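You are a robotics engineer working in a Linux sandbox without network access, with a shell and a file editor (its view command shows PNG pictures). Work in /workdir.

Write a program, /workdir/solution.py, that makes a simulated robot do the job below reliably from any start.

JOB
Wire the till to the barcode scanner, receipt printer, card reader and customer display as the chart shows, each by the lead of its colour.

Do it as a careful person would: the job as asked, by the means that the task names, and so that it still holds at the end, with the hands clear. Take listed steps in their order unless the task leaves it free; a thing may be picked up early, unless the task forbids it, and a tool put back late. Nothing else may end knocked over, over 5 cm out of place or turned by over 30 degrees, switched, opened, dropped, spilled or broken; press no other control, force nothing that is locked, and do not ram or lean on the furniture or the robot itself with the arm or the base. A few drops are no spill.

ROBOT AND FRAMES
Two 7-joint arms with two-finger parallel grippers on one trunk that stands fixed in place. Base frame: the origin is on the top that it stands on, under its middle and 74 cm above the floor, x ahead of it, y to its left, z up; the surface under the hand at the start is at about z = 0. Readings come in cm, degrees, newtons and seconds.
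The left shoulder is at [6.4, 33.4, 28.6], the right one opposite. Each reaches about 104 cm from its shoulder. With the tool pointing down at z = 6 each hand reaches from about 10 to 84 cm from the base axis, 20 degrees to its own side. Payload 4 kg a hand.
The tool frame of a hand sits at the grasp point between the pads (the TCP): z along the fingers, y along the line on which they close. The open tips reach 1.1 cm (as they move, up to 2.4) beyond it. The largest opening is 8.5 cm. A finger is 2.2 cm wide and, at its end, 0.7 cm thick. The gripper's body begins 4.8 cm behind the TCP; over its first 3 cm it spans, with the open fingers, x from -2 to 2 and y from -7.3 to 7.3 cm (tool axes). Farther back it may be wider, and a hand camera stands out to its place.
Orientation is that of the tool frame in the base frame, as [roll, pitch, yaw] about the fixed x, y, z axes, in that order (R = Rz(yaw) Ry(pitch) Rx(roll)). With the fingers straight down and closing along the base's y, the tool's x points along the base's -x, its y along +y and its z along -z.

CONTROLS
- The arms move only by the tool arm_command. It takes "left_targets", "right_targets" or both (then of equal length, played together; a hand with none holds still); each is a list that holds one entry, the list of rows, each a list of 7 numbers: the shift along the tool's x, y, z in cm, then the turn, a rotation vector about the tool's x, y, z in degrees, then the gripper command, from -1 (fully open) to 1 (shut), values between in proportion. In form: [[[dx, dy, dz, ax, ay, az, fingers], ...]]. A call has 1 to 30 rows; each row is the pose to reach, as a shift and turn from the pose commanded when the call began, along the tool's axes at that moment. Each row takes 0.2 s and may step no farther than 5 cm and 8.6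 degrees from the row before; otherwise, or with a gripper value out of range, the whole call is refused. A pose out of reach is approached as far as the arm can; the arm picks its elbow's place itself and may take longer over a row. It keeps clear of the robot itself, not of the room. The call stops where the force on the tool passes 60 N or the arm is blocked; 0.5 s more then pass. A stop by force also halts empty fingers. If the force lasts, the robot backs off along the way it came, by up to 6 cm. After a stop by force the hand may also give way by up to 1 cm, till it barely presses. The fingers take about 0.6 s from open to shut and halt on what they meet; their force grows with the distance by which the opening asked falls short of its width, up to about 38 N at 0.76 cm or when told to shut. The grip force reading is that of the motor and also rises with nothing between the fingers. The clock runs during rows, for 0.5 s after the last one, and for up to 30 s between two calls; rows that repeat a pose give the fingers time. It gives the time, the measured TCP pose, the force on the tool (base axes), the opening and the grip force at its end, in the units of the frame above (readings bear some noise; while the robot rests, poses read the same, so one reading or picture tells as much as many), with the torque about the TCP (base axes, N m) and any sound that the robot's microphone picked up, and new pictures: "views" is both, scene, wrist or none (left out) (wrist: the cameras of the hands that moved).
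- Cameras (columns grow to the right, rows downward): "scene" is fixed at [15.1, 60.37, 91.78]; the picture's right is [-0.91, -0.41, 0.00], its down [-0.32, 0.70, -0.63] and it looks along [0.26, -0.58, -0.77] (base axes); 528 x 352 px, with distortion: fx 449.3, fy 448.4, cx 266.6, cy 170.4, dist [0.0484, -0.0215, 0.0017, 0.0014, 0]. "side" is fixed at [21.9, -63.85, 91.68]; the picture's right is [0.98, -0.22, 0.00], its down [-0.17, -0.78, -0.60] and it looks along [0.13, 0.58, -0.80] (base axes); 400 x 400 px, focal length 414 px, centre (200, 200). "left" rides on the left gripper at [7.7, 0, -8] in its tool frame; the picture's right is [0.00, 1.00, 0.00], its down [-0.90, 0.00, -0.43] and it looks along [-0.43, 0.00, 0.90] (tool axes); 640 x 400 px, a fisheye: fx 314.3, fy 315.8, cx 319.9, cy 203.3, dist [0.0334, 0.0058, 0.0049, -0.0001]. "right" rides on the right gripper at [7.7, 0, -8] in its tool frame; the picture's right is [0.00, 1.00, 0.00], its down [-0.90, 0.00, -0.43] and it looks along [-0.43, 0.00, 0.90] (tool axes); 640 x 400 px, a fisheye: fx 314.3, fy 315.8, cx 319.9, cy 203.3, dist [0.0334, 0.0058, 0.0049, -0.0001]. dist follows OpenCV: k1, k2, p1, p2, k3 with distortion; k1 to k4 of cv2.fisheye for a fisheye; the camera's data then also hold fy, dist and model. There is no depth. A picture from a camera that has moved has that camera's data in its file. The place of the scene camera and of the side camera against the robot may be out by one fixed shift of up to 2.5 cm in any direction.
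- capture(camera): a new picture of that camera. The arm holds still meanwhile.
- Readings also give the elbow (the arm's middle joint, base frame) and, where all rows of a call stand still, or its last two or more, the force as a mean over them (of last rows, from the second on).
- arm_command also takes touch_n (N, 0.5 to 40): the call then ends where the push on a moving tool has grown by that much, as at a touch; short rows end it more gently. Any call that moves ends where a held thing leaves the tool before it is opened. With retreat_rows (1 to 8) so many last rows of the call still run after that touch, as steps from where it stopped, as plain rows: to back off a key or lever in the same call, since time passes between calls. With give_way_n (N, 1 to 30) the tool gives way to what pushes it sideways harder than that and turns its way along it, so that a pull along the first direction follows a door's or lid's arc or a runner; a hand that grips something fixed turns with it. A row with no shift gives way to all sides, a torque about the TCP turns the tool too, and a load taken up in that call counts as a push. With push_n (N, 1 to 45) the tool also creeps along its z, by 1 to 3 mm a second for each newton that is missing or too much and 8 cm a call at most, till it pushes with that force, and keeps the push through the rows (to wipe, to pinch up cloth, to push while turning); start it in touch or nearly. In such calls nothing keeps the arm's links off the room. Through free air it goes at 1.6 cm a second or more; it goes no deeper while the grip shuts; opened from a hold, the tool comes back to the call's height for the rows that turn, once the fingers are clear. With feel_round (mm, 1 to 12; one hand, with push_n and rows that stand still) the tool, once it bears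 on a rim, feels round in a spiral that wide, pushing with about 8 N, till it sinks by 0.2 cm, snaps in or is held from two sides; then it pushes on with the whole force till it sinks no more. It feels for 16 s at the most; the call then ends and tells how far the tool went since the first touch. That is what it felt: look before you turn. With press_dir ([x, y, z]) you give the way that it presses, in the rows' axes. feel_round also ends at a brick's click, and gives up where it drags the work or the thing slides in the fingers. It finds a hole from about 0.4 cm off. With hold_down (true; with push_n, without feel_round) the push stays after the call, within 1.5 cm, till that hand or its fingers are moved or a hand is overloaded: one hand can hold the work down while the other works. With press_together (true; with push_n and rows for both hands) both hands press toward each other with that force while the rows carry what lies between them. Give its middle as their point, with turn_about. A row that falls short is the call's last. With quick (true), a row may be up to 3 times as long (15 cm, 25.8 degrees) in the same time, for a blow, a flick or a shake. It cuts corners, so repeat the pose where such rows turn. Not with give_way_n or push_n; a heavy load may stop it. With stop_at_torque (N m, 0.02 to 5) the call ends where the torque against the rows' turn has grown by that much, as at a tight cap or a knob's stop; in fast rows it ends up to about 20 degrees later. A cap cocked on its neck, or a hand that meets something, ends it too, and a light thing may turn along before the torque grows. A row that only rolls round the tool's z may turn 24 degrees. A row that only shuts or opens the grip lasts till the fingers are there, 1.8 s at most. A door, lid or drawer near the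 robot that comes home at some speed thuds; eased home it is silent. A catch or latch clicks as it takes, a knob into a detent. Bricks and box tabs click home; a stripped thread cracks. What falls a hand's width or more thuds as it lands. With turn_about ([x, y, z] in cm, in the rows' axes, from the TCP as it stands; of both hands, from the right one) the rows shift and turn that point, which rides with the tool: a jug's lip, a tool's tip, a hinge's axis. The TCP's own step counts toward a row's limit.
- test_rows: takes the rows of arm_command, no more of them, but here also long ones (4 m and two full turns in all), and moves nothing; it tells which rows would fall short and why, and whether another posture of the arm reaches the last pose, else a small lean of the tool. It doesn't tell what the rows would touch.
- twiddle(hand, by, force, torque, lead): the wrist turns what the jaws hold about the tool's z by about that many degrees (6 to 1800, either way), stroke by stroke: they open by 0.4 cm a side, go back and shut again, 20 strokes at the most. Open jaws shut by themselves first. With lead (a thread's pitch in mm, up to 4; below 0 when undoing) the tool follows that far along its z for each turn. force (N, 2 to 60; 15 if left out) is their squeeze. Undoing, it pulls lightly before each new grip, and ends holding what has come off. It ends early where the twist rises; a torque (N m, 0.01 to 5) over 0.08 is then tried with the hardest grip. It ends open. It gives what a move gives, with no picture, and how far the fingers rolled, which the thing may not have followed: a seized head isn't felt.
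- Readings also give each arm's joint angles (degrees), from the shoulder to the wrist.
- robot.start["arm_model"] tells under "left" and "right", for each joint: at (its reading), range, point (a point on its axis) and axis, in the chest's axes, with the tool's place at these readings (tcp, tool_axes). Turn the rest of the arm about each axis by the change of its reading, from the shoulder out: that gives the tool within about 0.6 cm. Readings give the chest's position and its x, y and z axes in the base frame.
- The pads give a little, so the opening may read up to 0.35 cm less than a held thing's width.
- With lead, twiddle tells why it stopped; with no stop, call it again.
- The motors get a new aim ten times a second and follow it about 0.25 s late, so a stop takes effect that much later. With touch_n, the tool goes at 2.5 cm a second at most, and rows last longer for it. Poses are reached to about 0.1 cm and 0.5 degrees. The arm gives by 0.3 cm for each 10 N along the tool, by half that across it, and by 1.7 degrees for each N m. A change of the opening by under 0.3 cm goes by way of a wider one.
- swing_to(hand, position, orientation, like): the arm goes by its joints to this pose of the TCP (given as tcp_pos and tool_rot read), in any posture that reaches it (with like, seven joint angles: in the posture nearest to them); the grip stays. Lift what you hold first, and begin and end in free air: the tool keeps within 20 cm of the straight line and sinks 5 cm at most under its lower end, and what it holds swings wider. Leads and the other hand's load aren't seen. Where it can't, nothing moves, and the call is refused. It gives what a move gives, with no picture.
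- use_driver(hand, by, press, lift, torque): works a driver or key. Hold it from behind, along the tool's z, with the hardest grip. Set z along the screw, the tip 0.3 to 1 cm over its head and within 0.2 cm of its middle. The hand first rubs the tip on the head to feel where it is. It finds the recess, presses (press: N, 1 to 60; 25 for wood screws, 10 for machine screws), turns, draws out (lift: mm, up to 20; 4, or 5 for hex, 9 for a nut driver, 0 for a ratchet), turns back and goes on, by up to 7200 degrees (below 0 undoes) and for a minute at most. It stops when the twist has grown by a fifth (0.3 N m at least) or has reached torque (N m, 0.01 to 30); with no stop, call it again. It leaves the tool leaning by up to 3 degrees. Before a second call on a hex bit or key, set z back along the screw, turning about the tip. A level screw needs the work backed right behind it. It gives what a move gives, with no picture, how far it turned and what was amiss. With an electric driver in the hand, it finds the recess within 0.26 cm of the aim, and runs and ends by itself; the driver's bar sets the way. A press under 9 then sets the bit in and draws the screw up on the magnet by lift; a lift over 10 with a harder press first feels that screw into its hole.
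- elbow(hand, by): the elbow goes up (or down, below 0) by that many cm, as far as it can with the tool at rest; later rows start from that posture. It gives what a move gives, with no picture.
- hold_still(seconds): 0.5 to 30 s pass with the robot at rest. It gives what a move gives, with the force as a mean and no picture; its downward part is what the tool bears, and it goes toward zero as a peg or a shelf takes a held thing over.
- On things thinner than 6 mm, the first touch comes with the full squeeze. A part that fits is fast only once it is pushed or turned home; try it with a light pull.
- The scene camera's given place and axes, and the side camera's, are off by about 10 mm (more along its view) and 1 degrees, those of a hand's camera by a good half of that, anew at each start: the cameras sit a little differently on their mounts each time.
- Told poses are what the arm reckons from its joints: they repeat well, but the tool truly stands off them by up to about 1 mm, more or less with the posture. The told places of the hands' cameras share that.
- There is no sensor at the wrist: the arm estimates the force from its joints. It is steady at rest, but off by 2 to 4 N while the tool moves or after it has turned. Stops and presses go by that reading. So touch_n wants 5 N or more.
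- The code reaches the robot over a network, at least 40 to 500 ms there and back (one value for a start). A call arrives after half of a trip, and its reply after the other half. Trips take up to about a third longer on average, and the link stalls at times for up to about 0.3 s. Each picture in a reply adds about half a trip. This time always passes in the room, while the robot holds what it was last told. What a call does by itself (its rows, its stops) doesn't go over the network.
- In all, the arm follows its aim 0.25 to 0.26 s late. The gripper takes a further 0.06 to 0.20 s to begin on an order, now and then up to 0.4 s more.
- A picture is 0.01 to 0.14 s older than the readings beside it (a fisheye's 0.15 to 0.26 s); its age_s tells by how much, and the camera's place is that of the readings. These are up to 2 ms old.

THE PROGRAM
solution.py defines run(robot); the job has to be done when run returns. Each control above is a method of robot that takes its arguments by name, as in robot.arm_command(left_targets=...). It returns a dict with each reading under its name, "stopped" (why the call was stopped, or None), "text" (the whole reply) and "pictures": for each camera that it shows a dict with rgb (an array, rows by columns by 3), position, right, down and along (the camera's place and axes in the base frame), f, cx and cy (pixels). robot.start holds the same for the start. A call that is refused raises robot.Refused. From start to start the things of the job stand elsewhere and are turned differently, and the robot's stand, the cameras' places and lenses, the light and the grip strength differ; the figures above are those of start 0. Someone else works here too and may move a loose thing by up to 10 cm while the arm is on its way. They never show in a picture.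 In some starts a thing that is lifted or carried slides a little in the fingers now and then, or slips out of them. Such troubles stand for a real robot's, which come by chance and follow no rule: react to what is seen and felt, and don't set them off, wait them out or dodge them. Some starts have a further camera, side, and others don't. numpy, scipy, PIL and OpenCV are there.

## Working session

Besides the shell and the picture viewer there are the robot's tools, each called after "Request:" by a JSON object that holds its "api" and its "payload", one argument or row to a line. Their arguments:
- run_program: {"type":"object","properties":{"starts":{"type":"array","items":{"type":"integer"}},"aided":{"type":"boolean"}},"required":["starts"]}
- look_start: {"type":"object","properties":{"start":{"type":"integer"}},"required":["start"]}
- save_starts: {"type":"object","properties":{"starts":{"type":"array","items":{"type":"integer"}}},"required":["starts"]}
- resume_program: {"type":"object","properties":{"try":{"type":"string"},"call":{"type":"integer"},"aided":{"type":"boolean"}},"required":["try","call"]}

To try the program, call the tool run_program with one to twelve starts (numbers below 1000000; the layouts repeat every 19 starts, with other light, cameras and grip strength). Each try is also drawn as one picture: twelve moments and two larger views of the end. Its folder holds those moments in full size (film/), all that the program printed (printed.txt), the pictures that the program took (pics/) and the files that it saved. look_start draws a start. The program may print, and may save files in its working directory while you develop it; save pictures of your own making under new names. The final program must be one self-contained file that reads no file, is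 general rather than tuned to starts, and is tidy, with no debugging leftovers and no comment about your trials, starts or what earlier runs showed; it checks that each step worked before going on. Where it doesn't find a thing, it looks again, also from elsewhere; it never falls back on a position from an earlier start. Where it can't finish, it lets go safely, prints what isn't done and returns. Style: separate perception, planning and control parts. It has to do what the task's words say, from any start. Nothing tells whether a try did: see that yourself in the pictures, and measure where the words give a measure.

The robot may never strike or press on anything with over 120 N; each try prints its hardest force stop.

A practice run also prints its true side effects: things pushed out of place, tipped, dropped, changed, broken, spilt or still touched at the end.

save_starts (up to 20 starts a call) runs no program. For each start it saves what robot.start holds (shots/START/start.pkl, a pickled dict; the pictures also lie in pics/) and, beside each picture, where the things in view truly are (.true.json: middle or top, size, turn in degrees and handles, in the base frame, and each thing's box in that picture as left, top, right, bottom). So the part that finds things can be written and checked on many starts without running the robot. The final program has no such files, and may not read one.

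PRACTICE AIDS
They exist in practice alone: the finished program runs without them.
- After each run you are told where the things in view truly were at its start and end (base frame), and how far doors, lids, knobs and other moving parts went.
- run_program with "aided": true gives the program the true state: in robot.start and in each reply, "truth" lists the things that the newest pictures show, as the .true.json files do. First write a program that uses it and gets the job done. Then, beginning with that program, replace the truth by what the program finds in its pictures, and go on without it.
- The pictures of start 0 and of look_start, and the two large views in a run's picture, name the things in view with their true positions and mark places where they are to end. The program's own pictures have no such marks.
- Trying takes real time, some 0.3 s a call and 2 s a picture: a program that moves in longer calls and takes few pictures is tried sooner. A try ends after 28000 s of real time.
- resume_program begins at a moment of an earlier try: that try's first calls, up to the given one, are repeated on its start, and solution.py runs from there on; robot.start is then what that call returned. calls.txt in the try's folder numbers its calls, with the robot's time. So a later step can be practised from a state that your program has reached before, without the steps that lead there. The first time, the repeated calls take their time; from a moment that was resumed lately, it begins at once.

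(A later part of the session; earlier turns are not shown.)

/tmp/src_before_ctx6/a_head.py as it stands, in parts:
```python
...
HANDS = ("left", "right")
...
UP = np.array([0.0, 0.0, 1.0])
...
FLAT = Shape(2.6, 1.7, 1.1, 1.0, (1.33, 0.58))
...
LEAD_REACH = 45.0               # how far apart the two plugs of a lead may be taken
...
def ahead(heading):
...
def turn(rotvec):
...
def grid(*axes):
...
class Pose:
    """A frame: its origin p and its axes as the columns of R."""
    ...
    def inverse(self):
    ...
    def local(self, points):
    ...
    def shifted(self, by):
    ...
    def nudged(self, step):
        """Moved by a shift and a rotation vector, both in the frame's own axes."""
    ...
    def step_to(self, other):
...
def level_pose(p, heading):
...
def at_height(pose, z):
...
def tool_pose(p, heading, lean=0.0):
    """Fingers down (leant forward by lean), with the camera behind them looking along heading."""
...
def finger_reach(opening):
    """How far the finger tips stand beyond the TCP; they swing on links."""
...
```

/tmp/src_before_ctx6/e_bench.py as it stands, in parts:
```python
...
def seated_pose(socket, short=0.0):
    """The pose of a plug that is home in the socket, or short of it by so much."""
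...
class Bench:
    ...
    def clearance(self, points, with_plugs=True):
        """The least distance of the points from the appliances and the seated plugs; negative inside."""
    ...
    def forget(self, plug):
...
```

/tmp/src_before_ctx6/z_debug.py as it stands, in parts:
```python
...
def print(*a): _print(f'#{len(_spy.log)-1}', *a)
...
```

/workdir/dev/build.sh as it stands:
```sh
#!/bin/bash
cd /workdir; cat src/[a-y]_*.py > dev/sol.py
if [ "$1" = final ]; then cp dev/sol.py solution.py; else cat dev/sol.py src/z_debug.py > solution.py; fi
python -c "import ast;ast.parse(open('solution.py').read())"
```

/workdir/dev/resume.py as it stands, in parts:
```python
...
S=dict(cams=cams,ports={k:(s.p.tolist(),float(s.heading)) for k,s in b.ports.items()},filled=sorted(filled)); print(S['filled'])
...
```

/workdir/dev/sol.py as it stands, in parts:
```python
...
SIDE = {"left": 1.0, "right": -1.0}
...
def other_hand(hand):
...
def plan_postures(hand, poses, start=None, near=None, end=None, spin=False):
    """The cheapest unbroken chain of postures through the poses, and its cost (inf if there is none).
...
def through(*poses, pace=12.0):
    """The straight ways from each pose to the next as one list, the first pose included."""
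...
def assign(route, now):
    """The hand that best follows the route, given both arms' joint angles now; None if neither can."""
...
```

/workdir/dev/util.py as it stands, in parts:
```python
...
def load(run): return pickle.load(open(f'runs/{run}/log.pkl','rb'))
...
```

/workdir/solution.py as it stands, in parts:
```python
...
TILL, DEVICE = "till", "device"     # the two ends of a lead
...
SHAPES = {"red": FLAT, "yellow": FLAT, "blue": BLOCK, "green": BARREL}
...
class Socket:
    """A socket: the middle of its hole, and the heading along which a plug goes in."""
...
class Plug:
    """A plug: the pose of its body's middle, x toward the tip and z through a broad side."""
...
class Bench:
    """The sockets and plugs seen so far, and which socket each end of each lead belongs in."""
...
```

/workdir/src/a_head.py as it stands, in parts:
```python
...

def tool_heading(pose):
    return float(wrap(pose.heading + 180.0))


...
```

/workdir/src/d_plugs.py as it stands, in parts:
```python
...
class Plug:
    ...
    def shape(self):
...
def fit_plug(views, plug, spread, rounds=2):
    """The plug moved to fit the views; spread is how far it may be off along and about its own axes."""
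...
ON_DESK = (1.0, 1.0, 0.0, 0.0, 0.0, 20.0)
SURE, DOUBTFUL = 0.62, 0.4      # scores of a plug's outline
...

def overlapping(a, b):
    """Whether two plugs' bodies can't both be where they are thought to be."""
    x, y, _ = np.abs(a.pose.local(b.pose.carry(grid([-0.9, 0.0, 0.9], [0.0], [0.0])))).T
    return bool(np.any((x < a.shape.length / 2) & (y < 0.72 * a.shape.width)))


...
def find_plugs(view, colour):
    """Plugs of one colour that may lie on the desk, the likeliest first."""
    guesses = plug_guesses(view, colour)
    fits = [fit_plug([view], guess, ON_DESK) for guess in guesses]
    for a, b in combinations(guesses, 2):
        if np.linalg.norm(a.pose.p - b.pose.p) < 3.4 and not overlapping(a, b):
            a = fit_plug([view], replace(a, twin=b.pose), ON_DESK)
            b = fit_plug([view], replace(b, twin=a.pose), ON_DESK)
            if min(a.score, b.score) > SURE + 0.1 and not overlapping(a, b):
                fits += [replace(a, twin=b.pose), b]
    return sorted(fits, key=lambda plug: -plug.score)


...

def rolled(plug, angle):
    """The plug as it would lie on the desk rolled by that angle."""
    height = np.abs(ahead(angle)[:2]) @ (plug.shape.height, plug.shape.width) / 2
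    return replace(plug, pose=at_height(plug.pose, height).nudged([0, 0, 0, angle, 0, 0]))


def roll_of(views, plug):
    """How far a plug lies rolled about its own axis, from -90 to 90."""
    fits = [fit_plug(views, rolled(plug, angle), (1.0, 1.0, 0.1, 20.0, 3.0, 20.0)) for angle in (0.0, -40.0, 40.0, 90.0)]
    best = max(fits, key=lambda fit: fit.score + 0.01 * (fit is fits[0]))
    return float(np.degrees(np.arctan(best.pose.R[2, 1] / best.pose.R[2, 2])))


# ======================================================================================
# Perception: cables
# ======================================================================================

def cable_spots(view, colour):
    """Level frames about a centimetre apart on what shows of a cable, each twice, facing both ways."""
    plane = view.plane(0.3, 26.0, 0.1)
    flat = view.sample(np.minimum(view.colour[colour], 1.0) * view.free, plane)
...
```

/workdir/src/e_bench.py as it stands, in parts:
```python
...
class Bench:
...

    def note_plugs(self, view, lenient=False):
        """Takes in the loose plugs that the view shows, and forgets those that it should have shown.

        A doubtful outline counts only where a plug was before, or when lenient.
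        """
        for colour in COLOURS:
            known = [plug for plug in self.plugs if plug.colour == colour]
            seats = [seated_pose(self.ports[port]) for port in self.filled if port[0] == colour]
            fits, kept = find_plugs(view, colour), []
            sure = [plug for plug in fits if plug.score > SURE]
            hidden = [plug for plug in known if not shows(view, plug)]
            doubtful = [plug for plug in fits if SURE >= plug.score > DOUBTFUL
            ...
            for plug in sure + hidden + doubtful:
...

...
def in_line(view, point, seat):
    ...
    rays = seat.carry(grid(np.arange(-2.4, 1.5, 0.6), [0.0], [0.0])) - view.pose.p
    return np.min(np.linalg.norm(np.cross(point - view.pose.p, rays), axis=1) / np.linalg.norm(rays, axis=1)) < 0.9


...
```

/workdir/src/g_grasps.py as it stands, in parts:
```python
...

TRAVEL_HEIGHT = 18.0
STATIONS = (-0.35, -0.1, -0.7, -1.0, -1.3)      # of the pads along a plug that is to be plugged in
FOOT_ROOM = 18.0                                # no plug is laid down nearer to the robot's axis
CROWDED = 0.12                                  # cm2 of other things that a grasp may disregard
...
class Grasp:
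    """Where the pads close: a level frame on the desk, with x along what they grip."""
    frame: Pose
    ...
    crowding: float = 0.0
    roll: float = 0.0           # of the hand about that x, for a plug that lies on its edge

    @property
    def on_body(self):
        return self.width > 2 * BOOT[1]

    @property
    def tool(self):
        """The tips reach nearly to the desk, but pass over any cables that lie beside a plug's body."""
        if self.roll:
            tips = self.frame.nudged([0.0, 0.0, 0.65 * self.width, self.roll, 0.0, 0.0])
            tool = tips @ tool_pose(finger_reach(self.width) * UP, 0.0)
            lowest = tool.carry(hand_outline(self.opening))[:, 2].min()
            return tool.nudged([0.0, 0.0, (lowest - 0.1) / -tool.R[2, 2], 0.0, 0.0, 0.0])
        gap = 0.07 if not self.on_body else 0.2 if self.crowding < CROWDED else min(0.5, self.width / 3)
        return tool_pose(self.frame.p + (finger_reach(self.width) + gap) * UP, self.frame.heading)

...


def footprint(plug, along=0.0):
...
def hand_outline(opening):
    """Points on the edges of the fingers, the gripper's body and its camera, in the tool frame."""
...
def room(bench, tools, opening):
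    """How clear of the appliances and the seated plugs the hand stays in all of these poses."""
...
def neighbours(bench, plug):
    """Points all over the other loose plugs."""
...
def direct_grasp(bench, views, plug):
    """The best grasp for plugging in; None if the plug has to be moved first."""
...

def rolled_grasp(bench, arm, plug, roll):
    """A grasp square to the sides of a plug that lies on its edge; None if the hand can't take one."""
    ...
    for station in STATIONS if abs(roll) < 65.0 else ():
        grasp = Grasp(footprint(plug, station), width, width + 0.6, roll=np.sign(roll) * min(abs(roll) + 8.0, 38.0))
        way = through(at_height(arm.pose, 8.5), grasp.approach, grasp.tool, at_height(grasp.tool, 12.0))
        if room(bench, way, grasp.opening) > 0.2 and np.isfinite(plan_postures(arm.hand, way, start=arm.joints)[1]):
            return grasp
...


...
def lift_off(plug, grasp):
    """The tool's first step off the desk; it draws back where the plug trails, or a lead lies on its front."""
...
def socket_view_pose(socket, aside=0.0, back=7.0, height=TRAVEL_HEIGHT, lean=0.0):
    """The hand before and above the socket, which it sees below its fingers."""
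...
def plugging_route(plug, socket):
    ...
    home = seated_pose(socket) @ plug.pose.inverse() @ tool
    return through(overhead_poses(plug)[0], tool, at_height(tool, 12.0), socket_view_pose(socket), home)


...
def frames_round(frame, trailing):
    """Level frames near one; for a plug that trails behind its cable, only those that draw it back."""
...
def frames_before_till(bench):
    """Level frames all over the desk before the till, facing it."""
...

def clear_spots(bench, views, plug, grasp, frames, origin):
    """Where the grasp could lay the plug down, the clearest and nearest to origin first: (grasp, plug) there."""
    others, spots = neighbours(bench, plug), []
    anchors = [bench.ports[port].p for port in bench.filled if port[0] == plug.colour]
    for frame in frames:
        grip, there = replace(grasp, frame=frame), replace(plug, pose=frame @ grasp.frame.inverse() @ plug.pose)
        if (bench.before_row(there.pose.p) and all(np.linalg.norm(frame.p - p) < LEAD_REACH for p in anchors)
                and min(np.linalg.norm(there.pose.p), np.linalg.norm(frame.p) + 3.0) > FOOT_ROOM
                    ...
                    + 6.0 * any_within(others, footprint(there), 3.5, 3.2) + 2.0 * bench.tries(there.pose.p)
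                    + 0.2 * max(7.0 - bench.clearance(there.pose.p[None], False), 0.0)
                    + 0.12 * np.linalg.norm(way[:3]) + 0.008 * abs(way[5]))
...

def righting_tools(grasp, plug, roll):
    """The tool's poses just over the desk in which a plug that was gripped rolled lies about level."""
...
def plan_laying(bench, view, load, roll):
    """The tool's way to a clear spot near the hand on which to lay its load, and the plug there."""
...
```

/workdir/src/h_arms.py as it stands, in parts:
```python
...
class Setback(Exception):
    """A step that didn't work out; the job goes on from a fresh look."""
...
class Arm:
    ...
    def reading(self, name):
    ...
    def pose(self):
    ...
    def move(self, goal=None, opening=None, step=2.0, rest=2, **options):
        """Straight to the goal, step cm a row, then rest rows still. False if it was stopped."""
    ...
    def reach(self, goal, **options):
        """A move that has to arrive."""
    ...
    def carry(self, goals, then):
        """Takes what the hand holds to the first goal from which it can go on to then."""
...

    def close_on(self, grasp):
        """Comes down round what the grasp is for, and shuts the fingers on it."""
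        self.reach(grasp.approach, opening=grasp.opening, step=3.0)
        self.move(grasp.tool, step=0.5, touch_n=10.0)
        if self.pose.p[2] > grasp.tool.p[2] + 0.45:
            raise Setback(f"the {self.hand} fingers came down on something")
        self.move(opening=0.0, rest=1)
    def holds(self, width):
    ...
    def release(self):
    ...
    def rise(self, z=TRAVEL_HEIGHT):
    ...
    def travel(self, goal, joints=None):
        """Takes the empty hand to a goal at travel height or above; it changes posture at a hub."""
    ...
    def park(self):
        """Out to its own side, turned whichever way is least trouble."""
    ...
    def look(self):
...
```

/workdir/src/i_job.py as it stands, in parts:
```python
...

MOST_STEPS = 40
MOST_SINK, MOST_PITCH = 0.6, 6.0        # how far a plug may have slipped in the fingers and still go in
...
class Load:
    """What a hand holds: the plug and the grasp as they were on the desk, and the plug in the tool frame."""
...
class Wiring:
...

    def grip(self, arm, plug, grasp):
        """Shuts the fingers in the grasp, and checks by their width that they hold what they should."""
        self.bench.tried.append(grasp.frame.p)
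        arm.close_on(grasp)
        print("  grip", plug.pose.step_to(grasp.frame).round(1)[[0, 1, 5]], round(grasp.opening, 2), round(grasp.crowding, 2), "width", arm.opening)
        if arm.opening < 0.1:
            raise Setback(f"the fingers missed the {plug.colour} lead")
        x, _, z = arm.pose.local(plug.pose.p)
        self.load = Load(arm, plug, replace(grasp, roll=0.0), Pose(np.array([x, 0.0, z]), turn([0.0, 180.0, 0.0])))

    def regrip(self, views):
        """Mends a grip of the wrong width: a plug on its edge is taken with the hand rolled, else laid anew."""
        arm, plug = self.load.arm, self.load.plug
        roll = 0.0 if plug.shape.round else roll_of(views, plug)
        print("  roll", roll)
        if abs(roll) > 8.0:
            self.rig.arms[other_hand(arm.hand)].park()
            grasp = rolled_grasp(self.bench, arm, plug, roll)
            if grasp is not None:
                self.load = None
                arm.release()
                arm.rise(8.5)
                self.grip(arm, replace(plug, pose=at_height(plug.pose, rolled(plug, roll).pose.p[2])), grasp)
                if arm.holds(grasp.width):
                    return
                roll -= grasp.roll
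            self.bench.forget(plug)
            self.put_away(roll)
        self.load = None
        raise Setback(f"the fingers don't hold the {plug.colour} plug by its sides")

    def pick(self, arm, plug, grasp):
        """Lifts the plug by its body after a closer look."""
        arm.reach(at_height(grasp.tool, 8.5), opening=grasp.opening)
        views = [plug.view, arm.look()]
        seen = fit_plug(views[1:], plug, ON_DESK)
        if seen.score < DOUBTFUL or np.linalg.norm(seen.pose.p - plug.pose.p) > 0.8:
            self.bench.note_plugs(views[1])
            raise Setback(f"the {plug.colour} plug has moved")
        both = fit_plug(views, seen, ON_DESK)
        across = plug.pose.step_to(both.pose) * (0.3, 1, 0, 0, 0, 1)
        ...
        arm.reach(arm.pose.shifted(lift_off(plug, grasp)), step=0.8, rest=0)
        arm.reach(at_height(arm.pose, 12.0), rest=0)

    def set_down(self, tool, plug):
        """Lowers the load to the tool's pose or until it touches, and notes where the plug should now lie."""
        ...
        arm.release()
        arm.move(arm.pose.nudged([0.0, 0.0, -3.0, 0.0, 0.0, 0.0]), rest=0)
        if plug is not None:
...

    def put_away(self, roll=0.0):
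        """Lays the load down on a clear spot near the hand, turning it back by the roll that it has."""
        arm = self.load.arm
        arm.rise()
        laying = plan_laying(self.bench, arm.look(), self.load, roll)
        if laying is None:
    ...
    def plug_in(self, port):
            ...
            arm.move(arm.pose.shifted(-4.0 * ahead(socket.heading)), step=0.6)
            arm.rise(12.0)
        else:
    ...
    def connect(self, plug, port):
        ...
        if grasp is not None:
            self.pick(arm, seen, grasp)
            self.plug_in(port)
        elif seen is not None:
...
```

```bash
cd /workdir; cp -r src /tmp/src_before_ctx7; python - <<'EOF'
import re
def sub(path, old, new, count=1):
    s = open(path).read()
    assert s.count(old) >= 1, (path, old)
    if count == 1: assert s.count(old) == 1, (path, old, s.count(old))
    open(path, 'w').write(s.replace(old, new))

# ---- head
sub('src/a_head.py', '''def tool_heading(pose):''', '''def backed(tool, by):
    """The tool drawn back along its fingers."""
    return tool.shifted(-by * tool.R[:, 2])


def tool_heading(pose):''')

# ---- bench
sub('src/e_bench.py', '''    def note_plugs(self, view, lenient=False):''', '''    def within_lead(self, colour, point):
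        """Whether a lead's loose plug can be taken to the point without pulling at its other one."""
        return all(np.linalg.norm(point - self.ports[port].p) < LEAD_REACH for port in self.filled if port[0] == colour)

    def note_plugs(self, view, lenient=False):''')
sub('src/e_bench.py', 'np.linalg.norm(rays, axis=1)) < 0.9', 'np.linalg.norm(rays, axis=1)) < 1.5')

# ---- grasps
g = 'src/g_grasps.py'
sub(g, '''    roll: float = 0.0           # of the hand about that x, for a plug that lies on its edge
''', '''    tilt: tuple = (0.0, 0.0)    # the hand's roll about that x, and its lean toward it
''')
sub(g, '''        if self.roll:
            tips = self.frame.nudged([0.0, 0.0, 0.65 * self.width, self.roll, 0.0, 0.0])
            tool = tips @ tool_pose(finger_reach(self.width) * UP, 0.0)
            lowest = tool.carry(hand_outline(self.opening))[:, 2].min()
            return tool.nudged([0.0, 0.0, (lowest - 0.1) / -tool.R[2, 2], 0.0, 0.0, 0.0])
''', '''        if any(self.tilt):
            tips = self.frame.nudged([0.0, 0.0, 0.65 * self.width, *self.tilt, 0.0])
            tool = tips @ tool_pose(finger_reach(self.width) * UP, 0.0)
            lowest = tool.carry(hand_outline(self.opening))[:, 2].min()
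            return backed(tool, (lowest - 0.1) / tool.R[2, 2])
''')
sub(g, '''
    @property
    def approach(self):
        return self.tool.nudged([0.0, 0.0, -3.3, 0.0, 0.0, 0.0])
''', '')
sub(g, '''        grasp = Grasp(footprint(plug, station), width, width + 0.6, roll=np.sign(roll) * min(abs(roll) + 8.0, 38.0))
        way = through(at_height(arm.pose, 8.5), grasp.approach, grasp.tool, at_height(grasp.tool, 12.0))
''', '''        grasp = Grasp(footprint(plug, station), width, width + 0.6, tilt=(np.clip(roll + 8.0 * np.sign(roll), -38, 38), 0))
        way = through(at_height(arm.pose, 8.5), backed(grasp.tool, APPROACH), grasp.tool, at_height(grasp.tool, 12.0))
''')
sub(g, '''TRAVEL_HEIGHT = 18.0
''', '''TRAVEL_HEIGHT = 18.0
APPROACH = 3.3                                  # the fingers go the last stretch to a grasp along themselves
''')
sub(g, '''def clear_spots(bench, views, plug, grasp, frames, origin):''', '''def clear_spots(bench, views, plug, grasp, frames, origin, margin=7.0):''')
sub(g, '''    others, spots = neighbours(bench, plug), []
    anchors = [bench.ports[port].p for port in bench.filled if port[0] == plug.colour]
''', '''    others, spots = neighbours(bench, plug), []
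''')
sub(g, '''all(np.linalg.norm(frame.p - p) < LEAD_REACH for p in anchors)''', '''bench.within_lead(plug.colour, frame.p)''')
sub(g, '''                    + 0.2 * max(7.0 - bench.clearance(there.pose.p[None], False), 0.0)''',
       '''                    + 0.03 * margin * max(margin - bench.clearance(there.pose.p[None], False), 0.0)''')
s = open(g).read()
s = s[:s.index('def righting_tools')] + '''def plan_laying(bench, view, load, margin):
    """The tool's way to a clear spot near the hand on which to lay its load, and the plug there."""
    arm = load.arm
    below = level_pose(arm.pose.p * (1, 1, 0), tool_heading(arm.pose))
    for frames in [below] + frames_round(below, False), frames_before_till(bench):
        for grip, there in clear_spots(bench, [view], load.plug, load.grasp, frames, below, margin)[:40]:
            route = [at_height(grip.tool, TRAVEL_HEIGHT), grip.tool.shifted(2.5 * UP), grip.tool]
            way = through(arm.pose, *route)
            if room(bench, way, grip.opening) > 0.5 and np.isfinite(plan_postures(arm.hand, way, start=arm.joints)[1]):
                return route, there
    return None


# ======================================================================================
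# Planning: turning over a plug that lies on its narrow side
# ======================================================================================

@dataclass
class Handover:
    """The hands meet in the air, a quarter turn apart about the plug: the giver at offer, the taker at take."""
    giver: Assignment
    offer: Pose
    taker: Assignment
    take: Pose


def handover_grasps(plug):
    """The giver's grasp, which leans out over the plug's tip, and the taker's as it would be on the desk."""
    width, height = plug.shape.width, plug.shape.height
    return (Grasp(footprint(plug, 1.2), height, height + 1.4, tilt=(0.0, 25.0)),
            Grasp(footprint(plug, -1.0), width, width + 1.2))


def plan_handover(bench, plug, socket, now):
    """The best way to pass the plug to a hand that can take it to the socket; None if there is none."""
    (grasp, hold), options = handover_grasps(plug), []
    down = [at_height(grasp.tool, TRAVEL_HEIGHT), backed(grasp.tool, APPROACH), grasp.tool, at_height(grasp.tool, 12.0)]
    held = plug.pose.inverse() @ hold.tool
    places = grid((24.0, 30.0, 36.0), np.arange(-20.0, 21.0, 10.0), (-30.0, 0.0, 30.0))
    for (giver, taker), (x, y, heading) in product(permutations(HANDS), places):
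        meeting = level_pose((x, y, 15.0), heading).nudged([0.0, 0.0, 0.0, -45.0 * SIDE[taker], 0.0, 0.0])
        offer, take = meeting @ rolled(plug, -90.0 * SIDE[taker]).pose.inverse() @ grasp.tool, meeting @ held
        if (bench.within_lead(plug.colour, meeting.p) and room(bench, down, grasp.opening) > 0.25
                and room(bench, [offer, take], hold.opening) > 3.0):
            giving = assign(through(*down, offer, backed(offer, 12.0)), {giver: now[giver]})
            taking = giving and assign(through(backed(take, 12.0), take, socket_view_pose(socket),
                                               seated_pose(socket) @ held), {taker: now[taker]})
            if taking is not None:
                cost = giving.cost + taking.cost + 0.1 * np.linalg.norm(meeting.p - plug.pose.p)
                options.append((cost, Handover(giving, offer, taking, take)))
    return min(options, key=lambda option: option[0])[1] if options else None
'''
open(g, 'w').write(s)

# ---- arms
h = 'src/h_arms.py'
sub(h, '''    def close_on(self, grasp):
        """Comes down round what the grasp is for, and shuts the fingers on it."""
        self.reach(grasp.approach, opening=grasp.opening, step=3.0)
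        self.move(grasp.tool, step=0.5, touch_n=10.0)
        if self.pose.p[2] > grasp.tool.p[2] + 0.45:
''', '''    def close_on(self, tool, opening):
        """Comes down round what lies at the tool's pose, and shuts the fingers on it."""
        self.reach(backed(tool, APPROACH), opening=opening, step=3.0)
        self.move(tool, step=0.5, touch_n=10.0)
        if tool.local(self.pose.p)[2] < -0.45:
''')

# ---- job
j = 'src/i_job.py'
s = open(j).read()
a, b = s.index('    def grip(self, arm, plug, grasp):'), s.index('    def set_down(self')
s = s[:a] + '''    def grip(self, arm, plug, grasp):
        """Shuts the fingers in the grasp, and checks by their width that they hold something."""
        self.bench.tried.append(grasp.frame.p)
        arm.close_on(grasp.tool, grasp.opening)
        print("  grip", plug.pose.step_to(grasp.frame).round(1)[[0, 1, 5]], round(grasp.opening, 2), round(grasp.crowding, 2), "width", arm.opening)
        if arm.opening < 0.1:
            raise Setback(f"the fingers missed the {plug.colour} lead")
        self.load = Load(arm, plug, grasp, square_in_hand(arm.pose, plug))

    def lift(self):
        arm, plug = self.load.arm, self.load.plug
        self.bench.tried.pop()
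        self.bench.forget(plug)
        arm.reach(arm.pose.shifted(lift_off(plug, self.load.grasp)), step=0.8, rest=0)
        arm.reach(at_height(arm.pose, 12.0), rest=0)

    def ungrip(self):
        """Leaves the gripped plug where it lies, with the hand close above it."""
        arm, self.load = self.load.arm, None
        arm.release()
        arm.rise(CLOSE_HEIGHT)

    def regrip(self, views):
        """Takes a plug that lies on its edge anew, with the hand rolled."""
        arm, plug = self.load.arm, self.load.plug
        roll = 0.0 if plug.shape.round else roll_of(views, plug)
        print("  roll", roll)
        if abs(roll) < 8.0:
            self.load = None
        else:
            self.rig.arms[other_hand(arm.hand)].park()
            grasp = rolled_grasp(self.bench, arm, plug, roll)
            if grasp is not None:
                self.ungrip()
                self.grip(arm, replace(plug, pose=at_height(plug.pose, rolled(plug, roll).pose.p[2])), grasp)
                if arm.holds(grasp.width):
                    return
            self.bench.forget(plug)
        raise Setback(f"the fingers don't hold the {plug.colour} plug by its sides")

    def hand_over(self, plan):
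        """Passes the load to the other hand."""
        giver, plug, taker = self.load.arm, self.load.plug, self.rig.arms[plan.taker.hand]
        hold = handover_grasps(plug)[1]
        giver.carry([plan.offer], then=backed(plan.offer, 12.0))
        giver.reach(plan.offer)
        taker.travel(plan.taker.route[0], plan.taker.joints)
        try:
            taker.close_on(plan.take, hold.opening)
            print("  taken", taker.opening, giver.opening, taker.reading("contact_force"), giver.reading("contact_force"), plan.take.step_to(taker.pose).round(2))
            if not taker.holds(hold.width):
                raise Setback(f"the {taker.hand} hand didn't get hold of the {plug.colour} plug")
            self.load = Load(taker, plug, hold, square_in_hand(hold.tool, plug))
        finally:
            idle = giver if self.load.arm is taker else taker
            idle.release()
            idle.move(backed(idle.pose, 12.0), step=1.0, rest=0)
            idle.park()

    def turn_over(self, socket):
        """Gets a plug that lies on its narrow side into a hand the right way round."""
        arm, plug = self.load.arm, self.load.plug
        plan = plan_handover(self.bench, plug, socket, self.rig.joints)
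        print("  handover", plan and (plan.giver.hand, plan.offer.p.round(), round(plan.giver.cost, 1), round(plan.taker.cost, 1)))
        if plan is None:
            self.lift()
            self.put_away(margin=14.0)
            raise Setback(f"there was no room to turn the {plug.colour} plug over")
        self.ungrip()
        plug = fit_on_side([arm.look()], plug)
        giver, grasp = self.rig.take(plan.giver), handover_grasps(plug)[0]
        self.grip(giver, plug, grasp)
        if not giver.holds(grasp.width):
            self.load = None
            raise Setback(f"the {plug.colour} plug no longer lies on its side")
        self.lift()
        self.hand_over(plan)

    def pick(self, arm, plug, grasp, socket):
        """Lifts the plug by its narrow sides after a closer look; the fingers' width tells how it lies."""
        arm.reach(at_height(grasp.tool, CLOSE_HEIGHT), opening=grasp.opening)
        views = [plug.view, arm.look()]
        seen = fit_on_desk(views[1:], plug)
        if seen.score < DOUBTFUL or np.linalg.norm(seen.pose.p - plug.pose.p) > 0.8:
            self.bench.note_plugs(views[1])
            raise Setback(f"the {plug.colour} plug has moved")
        both = fit_on_desk(views, seen)
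        across = plug.pose.step_to(both.pose) * (0.3, 1, 0, 0, 0, 1)
        plug = replace(plug, pose=plug.pose.nudged(across))
        self.grip(arm, plug, direct_grasp(self.bench, views, plug) or grasp)
        if not plug.shape.round and arm.holds(plug.shape.height):
            return self.turn_over(socket)
        if not arm.holds(grasp.width):
            self.regrip(views)
        self.lift()

''' + s[b:]
open(j, 'w').write(s)
sub(j, '''        arm.move(arm.pose.nudged([0.0, 0.0, -3.0, 0.0, 0.0, 0.0]), rest=0)''', '''        arm.move(backed(arm.pose, APPROACH), rest=0)''')
sub(j, '''    def put_away(self, roll=0.0):
        """Lays the load down on a clear spot near the hand, turning it back by the roll that it has."""''',
 '''    def put_away(self, margin=7.0):
        """Lays the load down on a clear spot near the hand, if it can by the margin away from the appliances."""''')
sub(j, 'arm.look(), self.load, roll)', 'arm.look(), self.load, margin)')
sub(j, '''            self.pick(arm, seen, grasp)
''', '''            self.pick(arm, seen, grasp, self.bench.ports[port])
''')
sub(j, 'MOST_STEPS = 40', 'MOST_STEPS = 60')
sub(g, '''TRAVEL_HEIGHT = 18.0
''', '''TRAVEL_HEIGHT, CLOSE_HEIGHT = 18.0, 8.5         # of the TCP, on its way and for a close look
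''')
sub(g, 'through(at_height(arm.pose, 8.5), backed(grasp.tool, APPROACH), grasp.tool, at_height(grasp.tool, 12.0))',
       'through(at_height(arm.pose, CLOSE_HEIGHT), *picking_way(grasp))')
sub(g, '''    down = [at_height(grasp.tool, TRAVEL_HEIGHT), backed(grasp.tool, APPROACH), grasp.tool, at_height(grasp.tool, 12.0)]
''', '''    down = [at_height(grasp.tool, TRAVEL_HEIGHT), *picking_way(grasp)]
''')
sub(g, '''def rolled_grasp(bench''', '''def picking_way(grasp):
    return [backed(grasp.tool, APPROACH), grasp.tool, at_height(grasp.tool, LIFT_HEIGHT)]


def square_in_hand(tool, plug):
    """The plug in the tool's frame once the pads have centred it and turned it square to them."""
    x, _, z = tool.local(plug.pose.p)
    return Pose(np.array([x, 0.0, z]), turn([0.0, 180.0, 0.0]))


def rolled_grasp(bench''')
sub(g, '''TRAVEL_HEIGHT, CLOSE_HEIGHT = 18.0, 8.5         # of the TCP, on its way and for a close look
''', '''TRAVEL_HEIGHT, LIFT_HEIGHT, CLOSE_HEIGHT = 18.0, 12.0, 8.5      # of the TCP; the last is for a close look
''')
sub(g, 'at_height(tool, 12.0), socket_view_pose(socket), home)', 'at_height(tool, LIFT_HEIGHT), socket_view_pose(socket), home)')
sub(j, 'arm.reach(at_height(arm.pose, 12.0), rest=0)', 'arm.reach(at_height(arm.pose, LIFT_HEIGHT), rest=0)')
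sub(j, 'arm.rise(12.0)', 'arm.rise(LIFT_HEIGHT)')

# ---- plugs
d = 'src/d_plugs.py'
sub(d, '''def overlapping(a, b):''', '''def rolled(plug, angle):
    """The plug as it would lie on the desk rolled by that angle."""
    height = np.abs(ahead(angle)[:2]) @ (plug.shape.height, plug.shape.width) / 2
    return replace(plug, pose=at_height(plug.pose, height).nudged([0, 0, 0, angle, 0, 0]))


def fit_on_side(views, plug):
    """The plug fitted as lying on a narrow side, but given with the level pose that it would have lying flat."""
    fit = fit_plug(views, rolled(plug, 90.0), (1.0, 0.0, 1.0, 0.0, 20.0, 0.0))
    return replace(fit, pose=at_height(level_pose(fit.pose.p, fit.pose.heading), plug.pose.p[2]))


def fit_on_desk(views, plug):
    """The plug fitted as lying flat or, where that is plainly better, on a narrow side."""
    flat = fit_plug(views, plug, ON_DESK)
    side = fit_on_side(views, plug) if plug.shape == FLAT and DOUBTFUL < flat.score < SURE + 0.1 else flat
    return side if side.score > max(flat.score + 0.1, SURE + 0.1) else flat


def overlapping(a, b):''')
s = open(d).read()
i = s.rindex('def rolled(plug, angle):'); k = s.index('def roll_of(')
open(d, 'w').write(s[:i] + s[k:])
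sub(d, 'fits = [fit_plug([view], guess, ON_DESK) for guess in guesses]', 'fits = [fit_on_desk([view], guess) for guess in guesses]')
EOF
dev/build.sh; cat dev/tdet.py; cat dev/q5.py; cat dev/resume.py; grep -n "" runs/012_start32/printed.txt | sed -n 18,70p | cut -c1-190
```

```text
from util import *
# detection statistics against truth: tdet.py run...
def true_plugs(r):
    out=[]
    for t in r.get('truth') or []:
        if t['name'].endswith(' plug'):
            out.append((t['name'].split()[0],np.array(t['centre']),t))
    return out
if __name__=='__main__':
  ims=[]
  for run in sys.argv[1:]:
    L,V=allviews(run)
    for i,v in V.items():
        if i==0: continue
        T=true_plugs(v.reply)
        for c in COLOURS:
            fits=[fit_plug([v],g,ON_DESK) for g in plug_guesses(v,c)]
            used=set()
            for cc,p,t in T:
                if cc!=c or p[2]>1.5: continue
                h=t['yaw']+90
                near=[f for f in fits if np.linalg.norm(f.pose.p[:2]-p[:2])<1.2]
                used|=set(map(id,near))
                pl=Plug(c,level_pose(p,h))
                if not shows(v,pl): continue
                good=[f for f in near if abs(wrap(f.pose.heading-h))<25]; bad=[f for f in near if f not in good]
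                g=max(good,key=lambda f:f.score,default=None); b=max([f.score for f in bad],default=0)
                flag=g is None or g.score<0.75 or b>g.score-0.15
                if flag: ims.append(overlay(v,g or pl)); cv2.putText(ims[-1],f'{run}#{i} {g and round(g.score,2)} {b:.2f}',(5,20),0,.7,(0,255,255),2)
                if flag or '-v' in os.environ.get('O',''): print(run,i,c,g and (round(g.score,2),pl.pose.step_to(g.pose).round(2)[[0,1,5]]),round(b,2),t['tilt'],p[2],round(v.distance(p)))
            for f in fits:
                if id(f) not in used and f.score>0.55 and not any(cc==c and in_line(v,f.pose.p,p) for cc,p,t in T):
                    print('  false',run,i,c,f.pose.p.round(1),round(f.score,2)); ims.append(overlay(v,f)); cv2.putText(ims[-1],f'F {run}#{i} {f.score:.2f}',(5,20),0,.7,(0,0,255),2)
  if ims: montage([cv2.resize(i,(270,270)) for i in ims[:36]],6)
from util import *
from tdet import true_plugs
np.set_printoptions(suppress=True,precision=2)
def parts(p,pose,grow=0):
    body, boot, tip = p.cover(pose, grow)
    rest, filled = np.clip(1.0 - body - boot, 0.0, 1.0), np.minimum(p.seen / 0.6, 1.0)
    grey = np.linalg.norm(remap(p.view.chroma, p.pixels), axis=1) > 0.12
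    mean=lambda values, weights:(np.sum(values * weights ** 3) + 1.5) / (np.sum(weights ** 3) + 2.0)
    counts = 1.0 - 0.4 * p.cable
    return np.array([mean(filled, body), 0.15 + mean(filled, boot), mean(1.0 - filled, rest * counts),0.4 + mean(grey * (1.0 - filled), tip * counts)])
ims=[]
for run,col,ids in (('12s38','blue',(260,268,275,290)),('12s32','yellow',(428,448))):
    L,V=allviews(run)
    for i in ids:
        v=V[i]; print(i,[(p,t['tilt']) for c,p,t in true_plugs(L[i]) if c==col],v.pose.p)
        for pl in find_plugs(v,col)[:4]:
            print('   ',pl.pose.p,round(pl.pose.heading),round(pl.score,2),parts(PlugPatch(v,pl),pl.pose),pl.twin is not None, in_line(v,pl.pose.p,level_pose((41.64,32.49,2.8),0)))
            ims.append(cv2.resize(overlay(v,pl),(240,240)))
montage(ims,8)
from util import *
from tplan import bench_for
from tdet import true_plugs
# resume.py run call [extra.py]: solution.py that begins with the state of that run at that call
L,V=allviews(sys.argv[1]); n=int(sys.argv[2]); b=Bench()
for i,v in V.items():
    if i>0 and not b.ports: b.note_sockets(v); b.row() and b.work_out_wiring(0.4)
filled=set()
for r in L[:n+1]:
    for c,p,t in true_plugs(r):
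        if abs(p[2]-2.8)<0.15 and abs(t['tilt']-90)<3 and min(np.linalg.norm(p-r[h+'_tcp_pos']) for h in HANDS)>5:
            port=min([(c,TILL),(c,DEVICE)],key=lambda q:np.linalg.norm(b.ports[q].p-p)); s=b.ports[port]
            if np.linalg.norm(s.p-p)<3.5:
                filled.add(port)
                if port[1]==DEVICE: b.ports[port]=replace(s,p=np.r_[p[:2]+(1.3-(s.shape.tip-1.1)/2)*ahead(s.heading)[:2],2.8])
cams={}
for v in V.values():
    c=v.camera; pic={k:v.reply['pictures'][v.hand][k] for k in('f','fy','cx','cy','dist')}
    cams[v.hand]=({k:np.array(x).tolist() for k,x in pic.items()},(c.told.p.tolist(),c.told.R.tolist()),(c.true.p.tolist(),c.true.R.tolist()),c.desk.tolist())
S=dict(cams=cams,ports={k:(s.p.tolist(),float(s.heading)) for k,s in b.ports.items()},filled=sorted(filled)); print(S['filled'])
open('/tmp/state.py','w').write(f'\n_STATE = {S!r}\n')
18:#48   line up [ 0.01  0.   -0.    0.    0.    0.  ]
19:      #51 arm_command snap None
20:#51   push {'push_n': 20.0} [-0.08  0.01  0.   -0.2   1.4  -0.29] [-19.2, 1.4, 7.0] snap
21:#55   check ('yellow', 'device') -0.16
22:#55 ('yellow', 'till') [41.  10.6  0.6] 39 0.93 ('left', 3.2)
23:#58   shift 0.09 [38.2  8.5  2.4] [32.6 10.5  2.4] left 0.94
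24:#62   grip [-3.4 -0.   0. ] 1.6 0.0 width 0.27
25:#68 ('yellow', 'till') [36.  10.8  0.6] 5 0.72 ('left', 2.3)
26:#76   grip [-0.4 -0.   0. ] 3.3 0.0 width 1.11
27:#76   roll -88.42759153660623
28:#78   put away [31.4  9.6  0.6]
29:#83   SETBACK the fingers don't hold the yellow plug by its sides
30:#84 ('yellow', 'till') [31.4  9.6  0.6] 12 0.72 ('right', 3.0)
31:#93   stale [(array([36.8, 10.2,  0.6]), 15, 0.82)]
32:#93 ('yellow', 'till') [36.8 10.2  0.6] 15 0.82 ('right', 1.1)
33:#100   grip [-0.4  0.   0. ] 3.3 0.0 width 1.11
34:#100   roll 87.3163777641966
35:#102   put away [32.9 11.2  0.6]
36:#107   SETBACK the fingers don't hold the yellow plug by its sides
37:#108 ('yellow', 'till') [32.9 11.2  0.6] 16 0.72 ('left', 3.3)
38:#120   grip [-0.4 -0.  -0. ] 3.3 0.0 width 1.11
39:#120   roll -89.50440754886677
40:#122   put away [29.5 13.9  0.6]
41:#127   SETBACK the fingers don't hold the yellow plug by its sides
42:#128 ('green', 'till') [33.1 20.1  0.6] -118 0.95 ('right', 7.0)
43:#141   grip [-0.3  0.  -0. ] 2.8 0.0 width 1.2
44:#145   sight True [42.92  1.23  2.79] 0.0 [42.91  1.23  2.8 ] 0.0
45:#148   slip [0.12 1.13] 1.2
46:#148   line up [ 0.06  0.02 -0.    0.    0.    0.  ]
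47:      #151 arm_command snap None
48:#151   push {'push_n': 20.0} [-0.03  0.   -0.02 -0.41  1.2   0.5 ] [-21.5, -2.5, 5.6] snap
49:#155   check ('green', 'till') -0.07
50:#155 ('green', 'device') [37.5 16.9  0.6] -146 0.94 ('right', 6.8)
51:#162   grip [-0.3 -0.  -0. ] 2.8 0.0 width 1.15
52:#167   sight True [ 39.58 -24.52   2.79] 6.3 [ 39.6  -24.52   2.79] 6.3
53:#170   slip [0.11 1.49] 1.2
54:#170   line up [ 0.12 -0.01 -0.    0.    0.   -0.  ]
55:#173   push {'push_n': 20.0} [ 2.36  0.08 -0.03  0.2   0.3   0.07] [-7.4, 0.8, -1.0] 
56:      #174 arm_command snap None
57:#174   push {'push_n': 20.0} [ 2.88  0.08 -0.03  0.1   1.3   0.07] [-18.5, -1.7, 4.3] snap
58:#178   check ('green', 'device') 0.02
59:#178 ('yellow', 'till') [33.2 16.9  0.6] 51 0.77 ('left', 3.8)
60:#186   grip [-0.4  0.  -0. ] 3.3 0.0 width 1.11
61:#186   roll -87.32039076583929
62:#189   put away [32.1 19.8  0.6]
63:#194   SETBACK the fingers don't hold the yellow plug by its sides
64:#195 ('red', 'till') [19.3  3.7  0.6] 108 0.92 ('left', 5.6)
65:#203   grip [-0.3  0.   0. ] 3.3 0.0 width 1.68
66:#207   sight True [42.89  7.08  2.81] 0.0 [42.93  7.06  2.81] 0.0
67:#210   slip [-0.17  1.47] 1.72
68:#210   line up [ 0.04 -0.04 -0.    0.    0.    0.  ]
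69:      #213 arm_command snap None
70:#213   push {'push_n': 20.0} [-0.14  0.01  0.02  0.2   1.1  -0.31] [-19.9, -0.1, 7.5] snap
```

```bash
cd /workdir; python dev/resume.py 12s32 68 && dev/build.sh && cat /tmp/state.py >> solution.py; python - <<'EOF'
import sys; sys.path.insert(0,'dev')
from util import *
from tplan import bench_for
import time
np.set_printoptions(suppress=True,precision=1)
exec(open('/tmp/state.py').read()); S=_STATE
b=Bench()
for port,(p,h) in S['ports'].items(): b.ports[port]=Socket(np.array(p),h,SHAPES[port[0]],0.1,np.zeros(2))
b.filled=set(S['filled'])
now={'left':np.array([40.7,12.8,.8,76.7,0,90,140]),'right':np.array([18.0, 31.7, 54.7, 78.6, -25.7, 82.5, -144.1])}
for p,h in (((36.8,10.2),15),((31.4,9.6),12),((33.2,16.9),51),((30,-10),170),((25,20),-90)):
    t=time.time(); pl=Plug('yellow',level_pose((*p,.55),h))
    plan=plan_handover(b,pl,b.ports['yellow',TILL],now)
    print(p,h,plan and (plan.giver.hand,plan.offer.p,plan.take.p,round(plan.giver.cost,1),round(plan.taker.cost,1)),round(time.time()-t,1))
EOF
```

```text
wiring [2.88, 2.22]
[('yellow', 'device')]
(36.8, 10.2) 15 None 0.1
(31.4, 9.6) 12 ('left', array([32.1, 11.3, 16.3]), array([29. ,  8.6, 16.4]), 6.2, 9.7) 1.1
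(33.2, 16.9) 51 ('left', array([32.1, 11.3, 16.3]), array([29. ,  8.6, 16.4]), 7.6, 8.6) 0.9
(30, -10) 170 ('left', array([32.5, 20.1, 16.3]), array([28.4, 19.3, 16.4]), 7.4, 9.4) 1.2
(25, 20) -90 ('left', array([32.1, 11.3, 16.3]), array([29. ,  8.6, 16.4]), 6.7, 8.6) 1.2
```

Request:
{"api": "resume_program", "payload": {
  "try": "012_start32",
  "call": 68,
  "aided": true
}}

```text
start 32: the program ran to its end; ended at 703 s after 260 calls; force stops 0; side effects: none; picture: runs/013_start32/film.png
truly, at the start (base frame, cm): red lead middle [28.2, -11.0, 0.3]; red plug middle [24.1, 5.3, 0.6], turned 22.0 degrees; red plug middle [19.7, 3.5, 0.6], turned 22.0 degrees; yellow lead middle [42.3, -8.7, 4.0]; yellow plug middle [37.7, 5.3, 0.6], turned 32.0 degrees; yellow plug middle [33.7, 2.8, 0.6], turned 32.0 degrees; blue lead middle [23.3, 36.0, 0.3]; blue plug middle [25.7, 19.2, 0.7], turned -180.0 degrees; blue plug middle [20.9, 19.2, 0.7], turned -180.0 degrees; green lead middle [37.3, 35.1, 0.3]; green plug middle [37.5, 17.9, 0.6], turned 152.0 degrees; green plug middle [33.2, 20.2, 0.6], turned 152.0 degrees; receipt printer middle [49.5, 32.5, 4.7], turned -90.0 degrees; barcode scanner middle [46.4, 46.7, 6.6], turned -89.0 degrees; till middle [49.5, 10.0, 9.7], turned -90.0 degrees; wiring chart middle [69.7, 42.6, 13.3], turned -93.0 degrees
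truly, at the end (base frame, cm): red lead middle [29.7, 22.8, 1.4]; red plug middle [41.6, 7.0, 2.8], turned -90.0 degrees; red plug middle [40.0, 46.6, 2.8], turned -89.0 degrees; yellow lead middle [27.1, 22.0, 1.0]; yellow plug middle [41.6, 18.7, 2.8], turned -90.0 degrees; yellow plug middle [41.7, 32.5, 2.8], turned -90.0 degrees; blue lead middle [26.2, 2.7, 1.0]; blue plug middle [41.8, 12.9, 2.8], turned -90.0 degrees; blue plug middle [41.8, -11.0, 2.8], turned -90.0 degrees; green lead middle [26.4, -9.1, 1.6]; green plug middle [40.2, -24.4, 2.9], turned 96.0 degrees; green plug middle [41.7, 1.3, 2.8], turned -90.0 degrees; receipt printer middle [49.6, 32.5, 4.7], turned -90.0 degrees; barcode scanner middle [47.9, 46.8, 6.6], turned -89.0 degrees; till middle [49.6, 10.0, 9.7], turned -90.0 degrees; wiring chart middle [69.7, 42.6, 13.3], turned -93.0 degrees
-16.  90.  94.  16.  86. 143.]
#178   swing refused left [44. 20. 42.] [  70.   35.  102.   74.  143. -110.  -70.] [44. 20. 42.] [  49.   15.   42.   72.  -10.   97. -159.]
#178   SETBACK the left hand can't get to [22.  8. 18.]
#178 ('red', 'device') [19.5  3.6  0.6] 112 0.82 ('left', 14.6)
#179   swing refused left [34. 18. 34.] [ 95.  39. 117. 101. 146. -98. -67.] [34. 18. 34.] [ 28.   1.  -0.  99.   0.  80. 122.]
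#180   swing refused left [44. 38. 38.] [ 51.  28.  94.  84. 152. -97. -50.] [44. 38. 38.] [  45.   21.   76.   83.  -20.   92. -150.]
#181   swing refused left [30. 56. 36.] [ 32.  18.  99.  96. 163. -87. -22.] [30. 56. 36.] [ 66. -19.  86.  94.  19.  87. 139.]
#182   swing refused left [44. 20. 42.] [  70.   35.  101.   74.  143. -110.  -70.] [44. 20. 42.] [  49.   15.   42.   72.  -10.   97. -159.]
#182   SETBACK the left hand can't get to [18.  7. 18.]
#182 ('red', 'till') [23.8  4.5  0.6] 118 0.92 ('left', 8.4)
#183   swing refused left [34. 18. 34.] [ 95.  39. 117. 101. 146. -98. -67.] [34. 18. 34.] [ 28.   1.  -0.  99.   0.  80. 122.]
#184   swing refused left [44. 38. 38.] [ 51.  28.  93.  84. 152. -96. -51.] [44. 38. 38.] [  42.   18.   69.   83.  -17.   91. -154.]
#185   swing refused left [30. 56. 36.] [ 32.  17.  99.  96. 163. -87. -22.] [30. 56. 36.] [ 66. -16.  90.  94.  16.  86. 143.]
#195   grip [-1.  0.  0.] 3.3 0.02 width 1.72
#199   sight True [42.88  7.06  2.8 ] 0.1 [42.94  7.04  2.79] 0.1
#202   slip [-0.26  2.27] 1.68
#202   line up [ 0.09  0.02 -0.    0.    0.   -0.  ]
      #205 arm_command snap None
#205   push {'push_n': 20.0} [-0.22  0.01  0.04  0.31  1.1  -0.59] [-19.5, 0.9, 5.2] snap
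#209   check ('red', 'till') 0.04
#209 ('red', 'device') [19.5  3.5  0.6] 113 0.94 ('left', 11.8)
#216   grip [-0.4  0.   0. ] 3.3 0.0 width 1.72
#223   sight True [39.82 46.6   2.8 ] 0.6 [39.83 46.6   2.8 ] 0.8
#226   slip [-0.12  0.78] 1.72
#226   line up [-0.01  0.01 -0.    0.    0.   -0.  ]
      #229 arm_command snap None
#229   push {'push_n': 20.0} [ 1.36 -0.02  0.03 -0.1   0.6  -0.01] [-6.5, -1.1, -0.8] snap
#233   check ('red', 'device') -0.15
#236   check ('green', 'device') -0.06
#236   check ('blue', 'device') -0.09
#239   check ('green', 'till') -0.09
#239   check ('yellow', 'till') 0.07
#239   check ('blue', 'till') -0.07
#241   check ('red', 'till') 0.02
#246   check ('yellow', 'device') 0.05
#246   check ('red', 'device') -0.11
#246 All four leads are plugged in at both ends.
wall 660 cpu 52 sim 703.4 calls 247 pics 47
```

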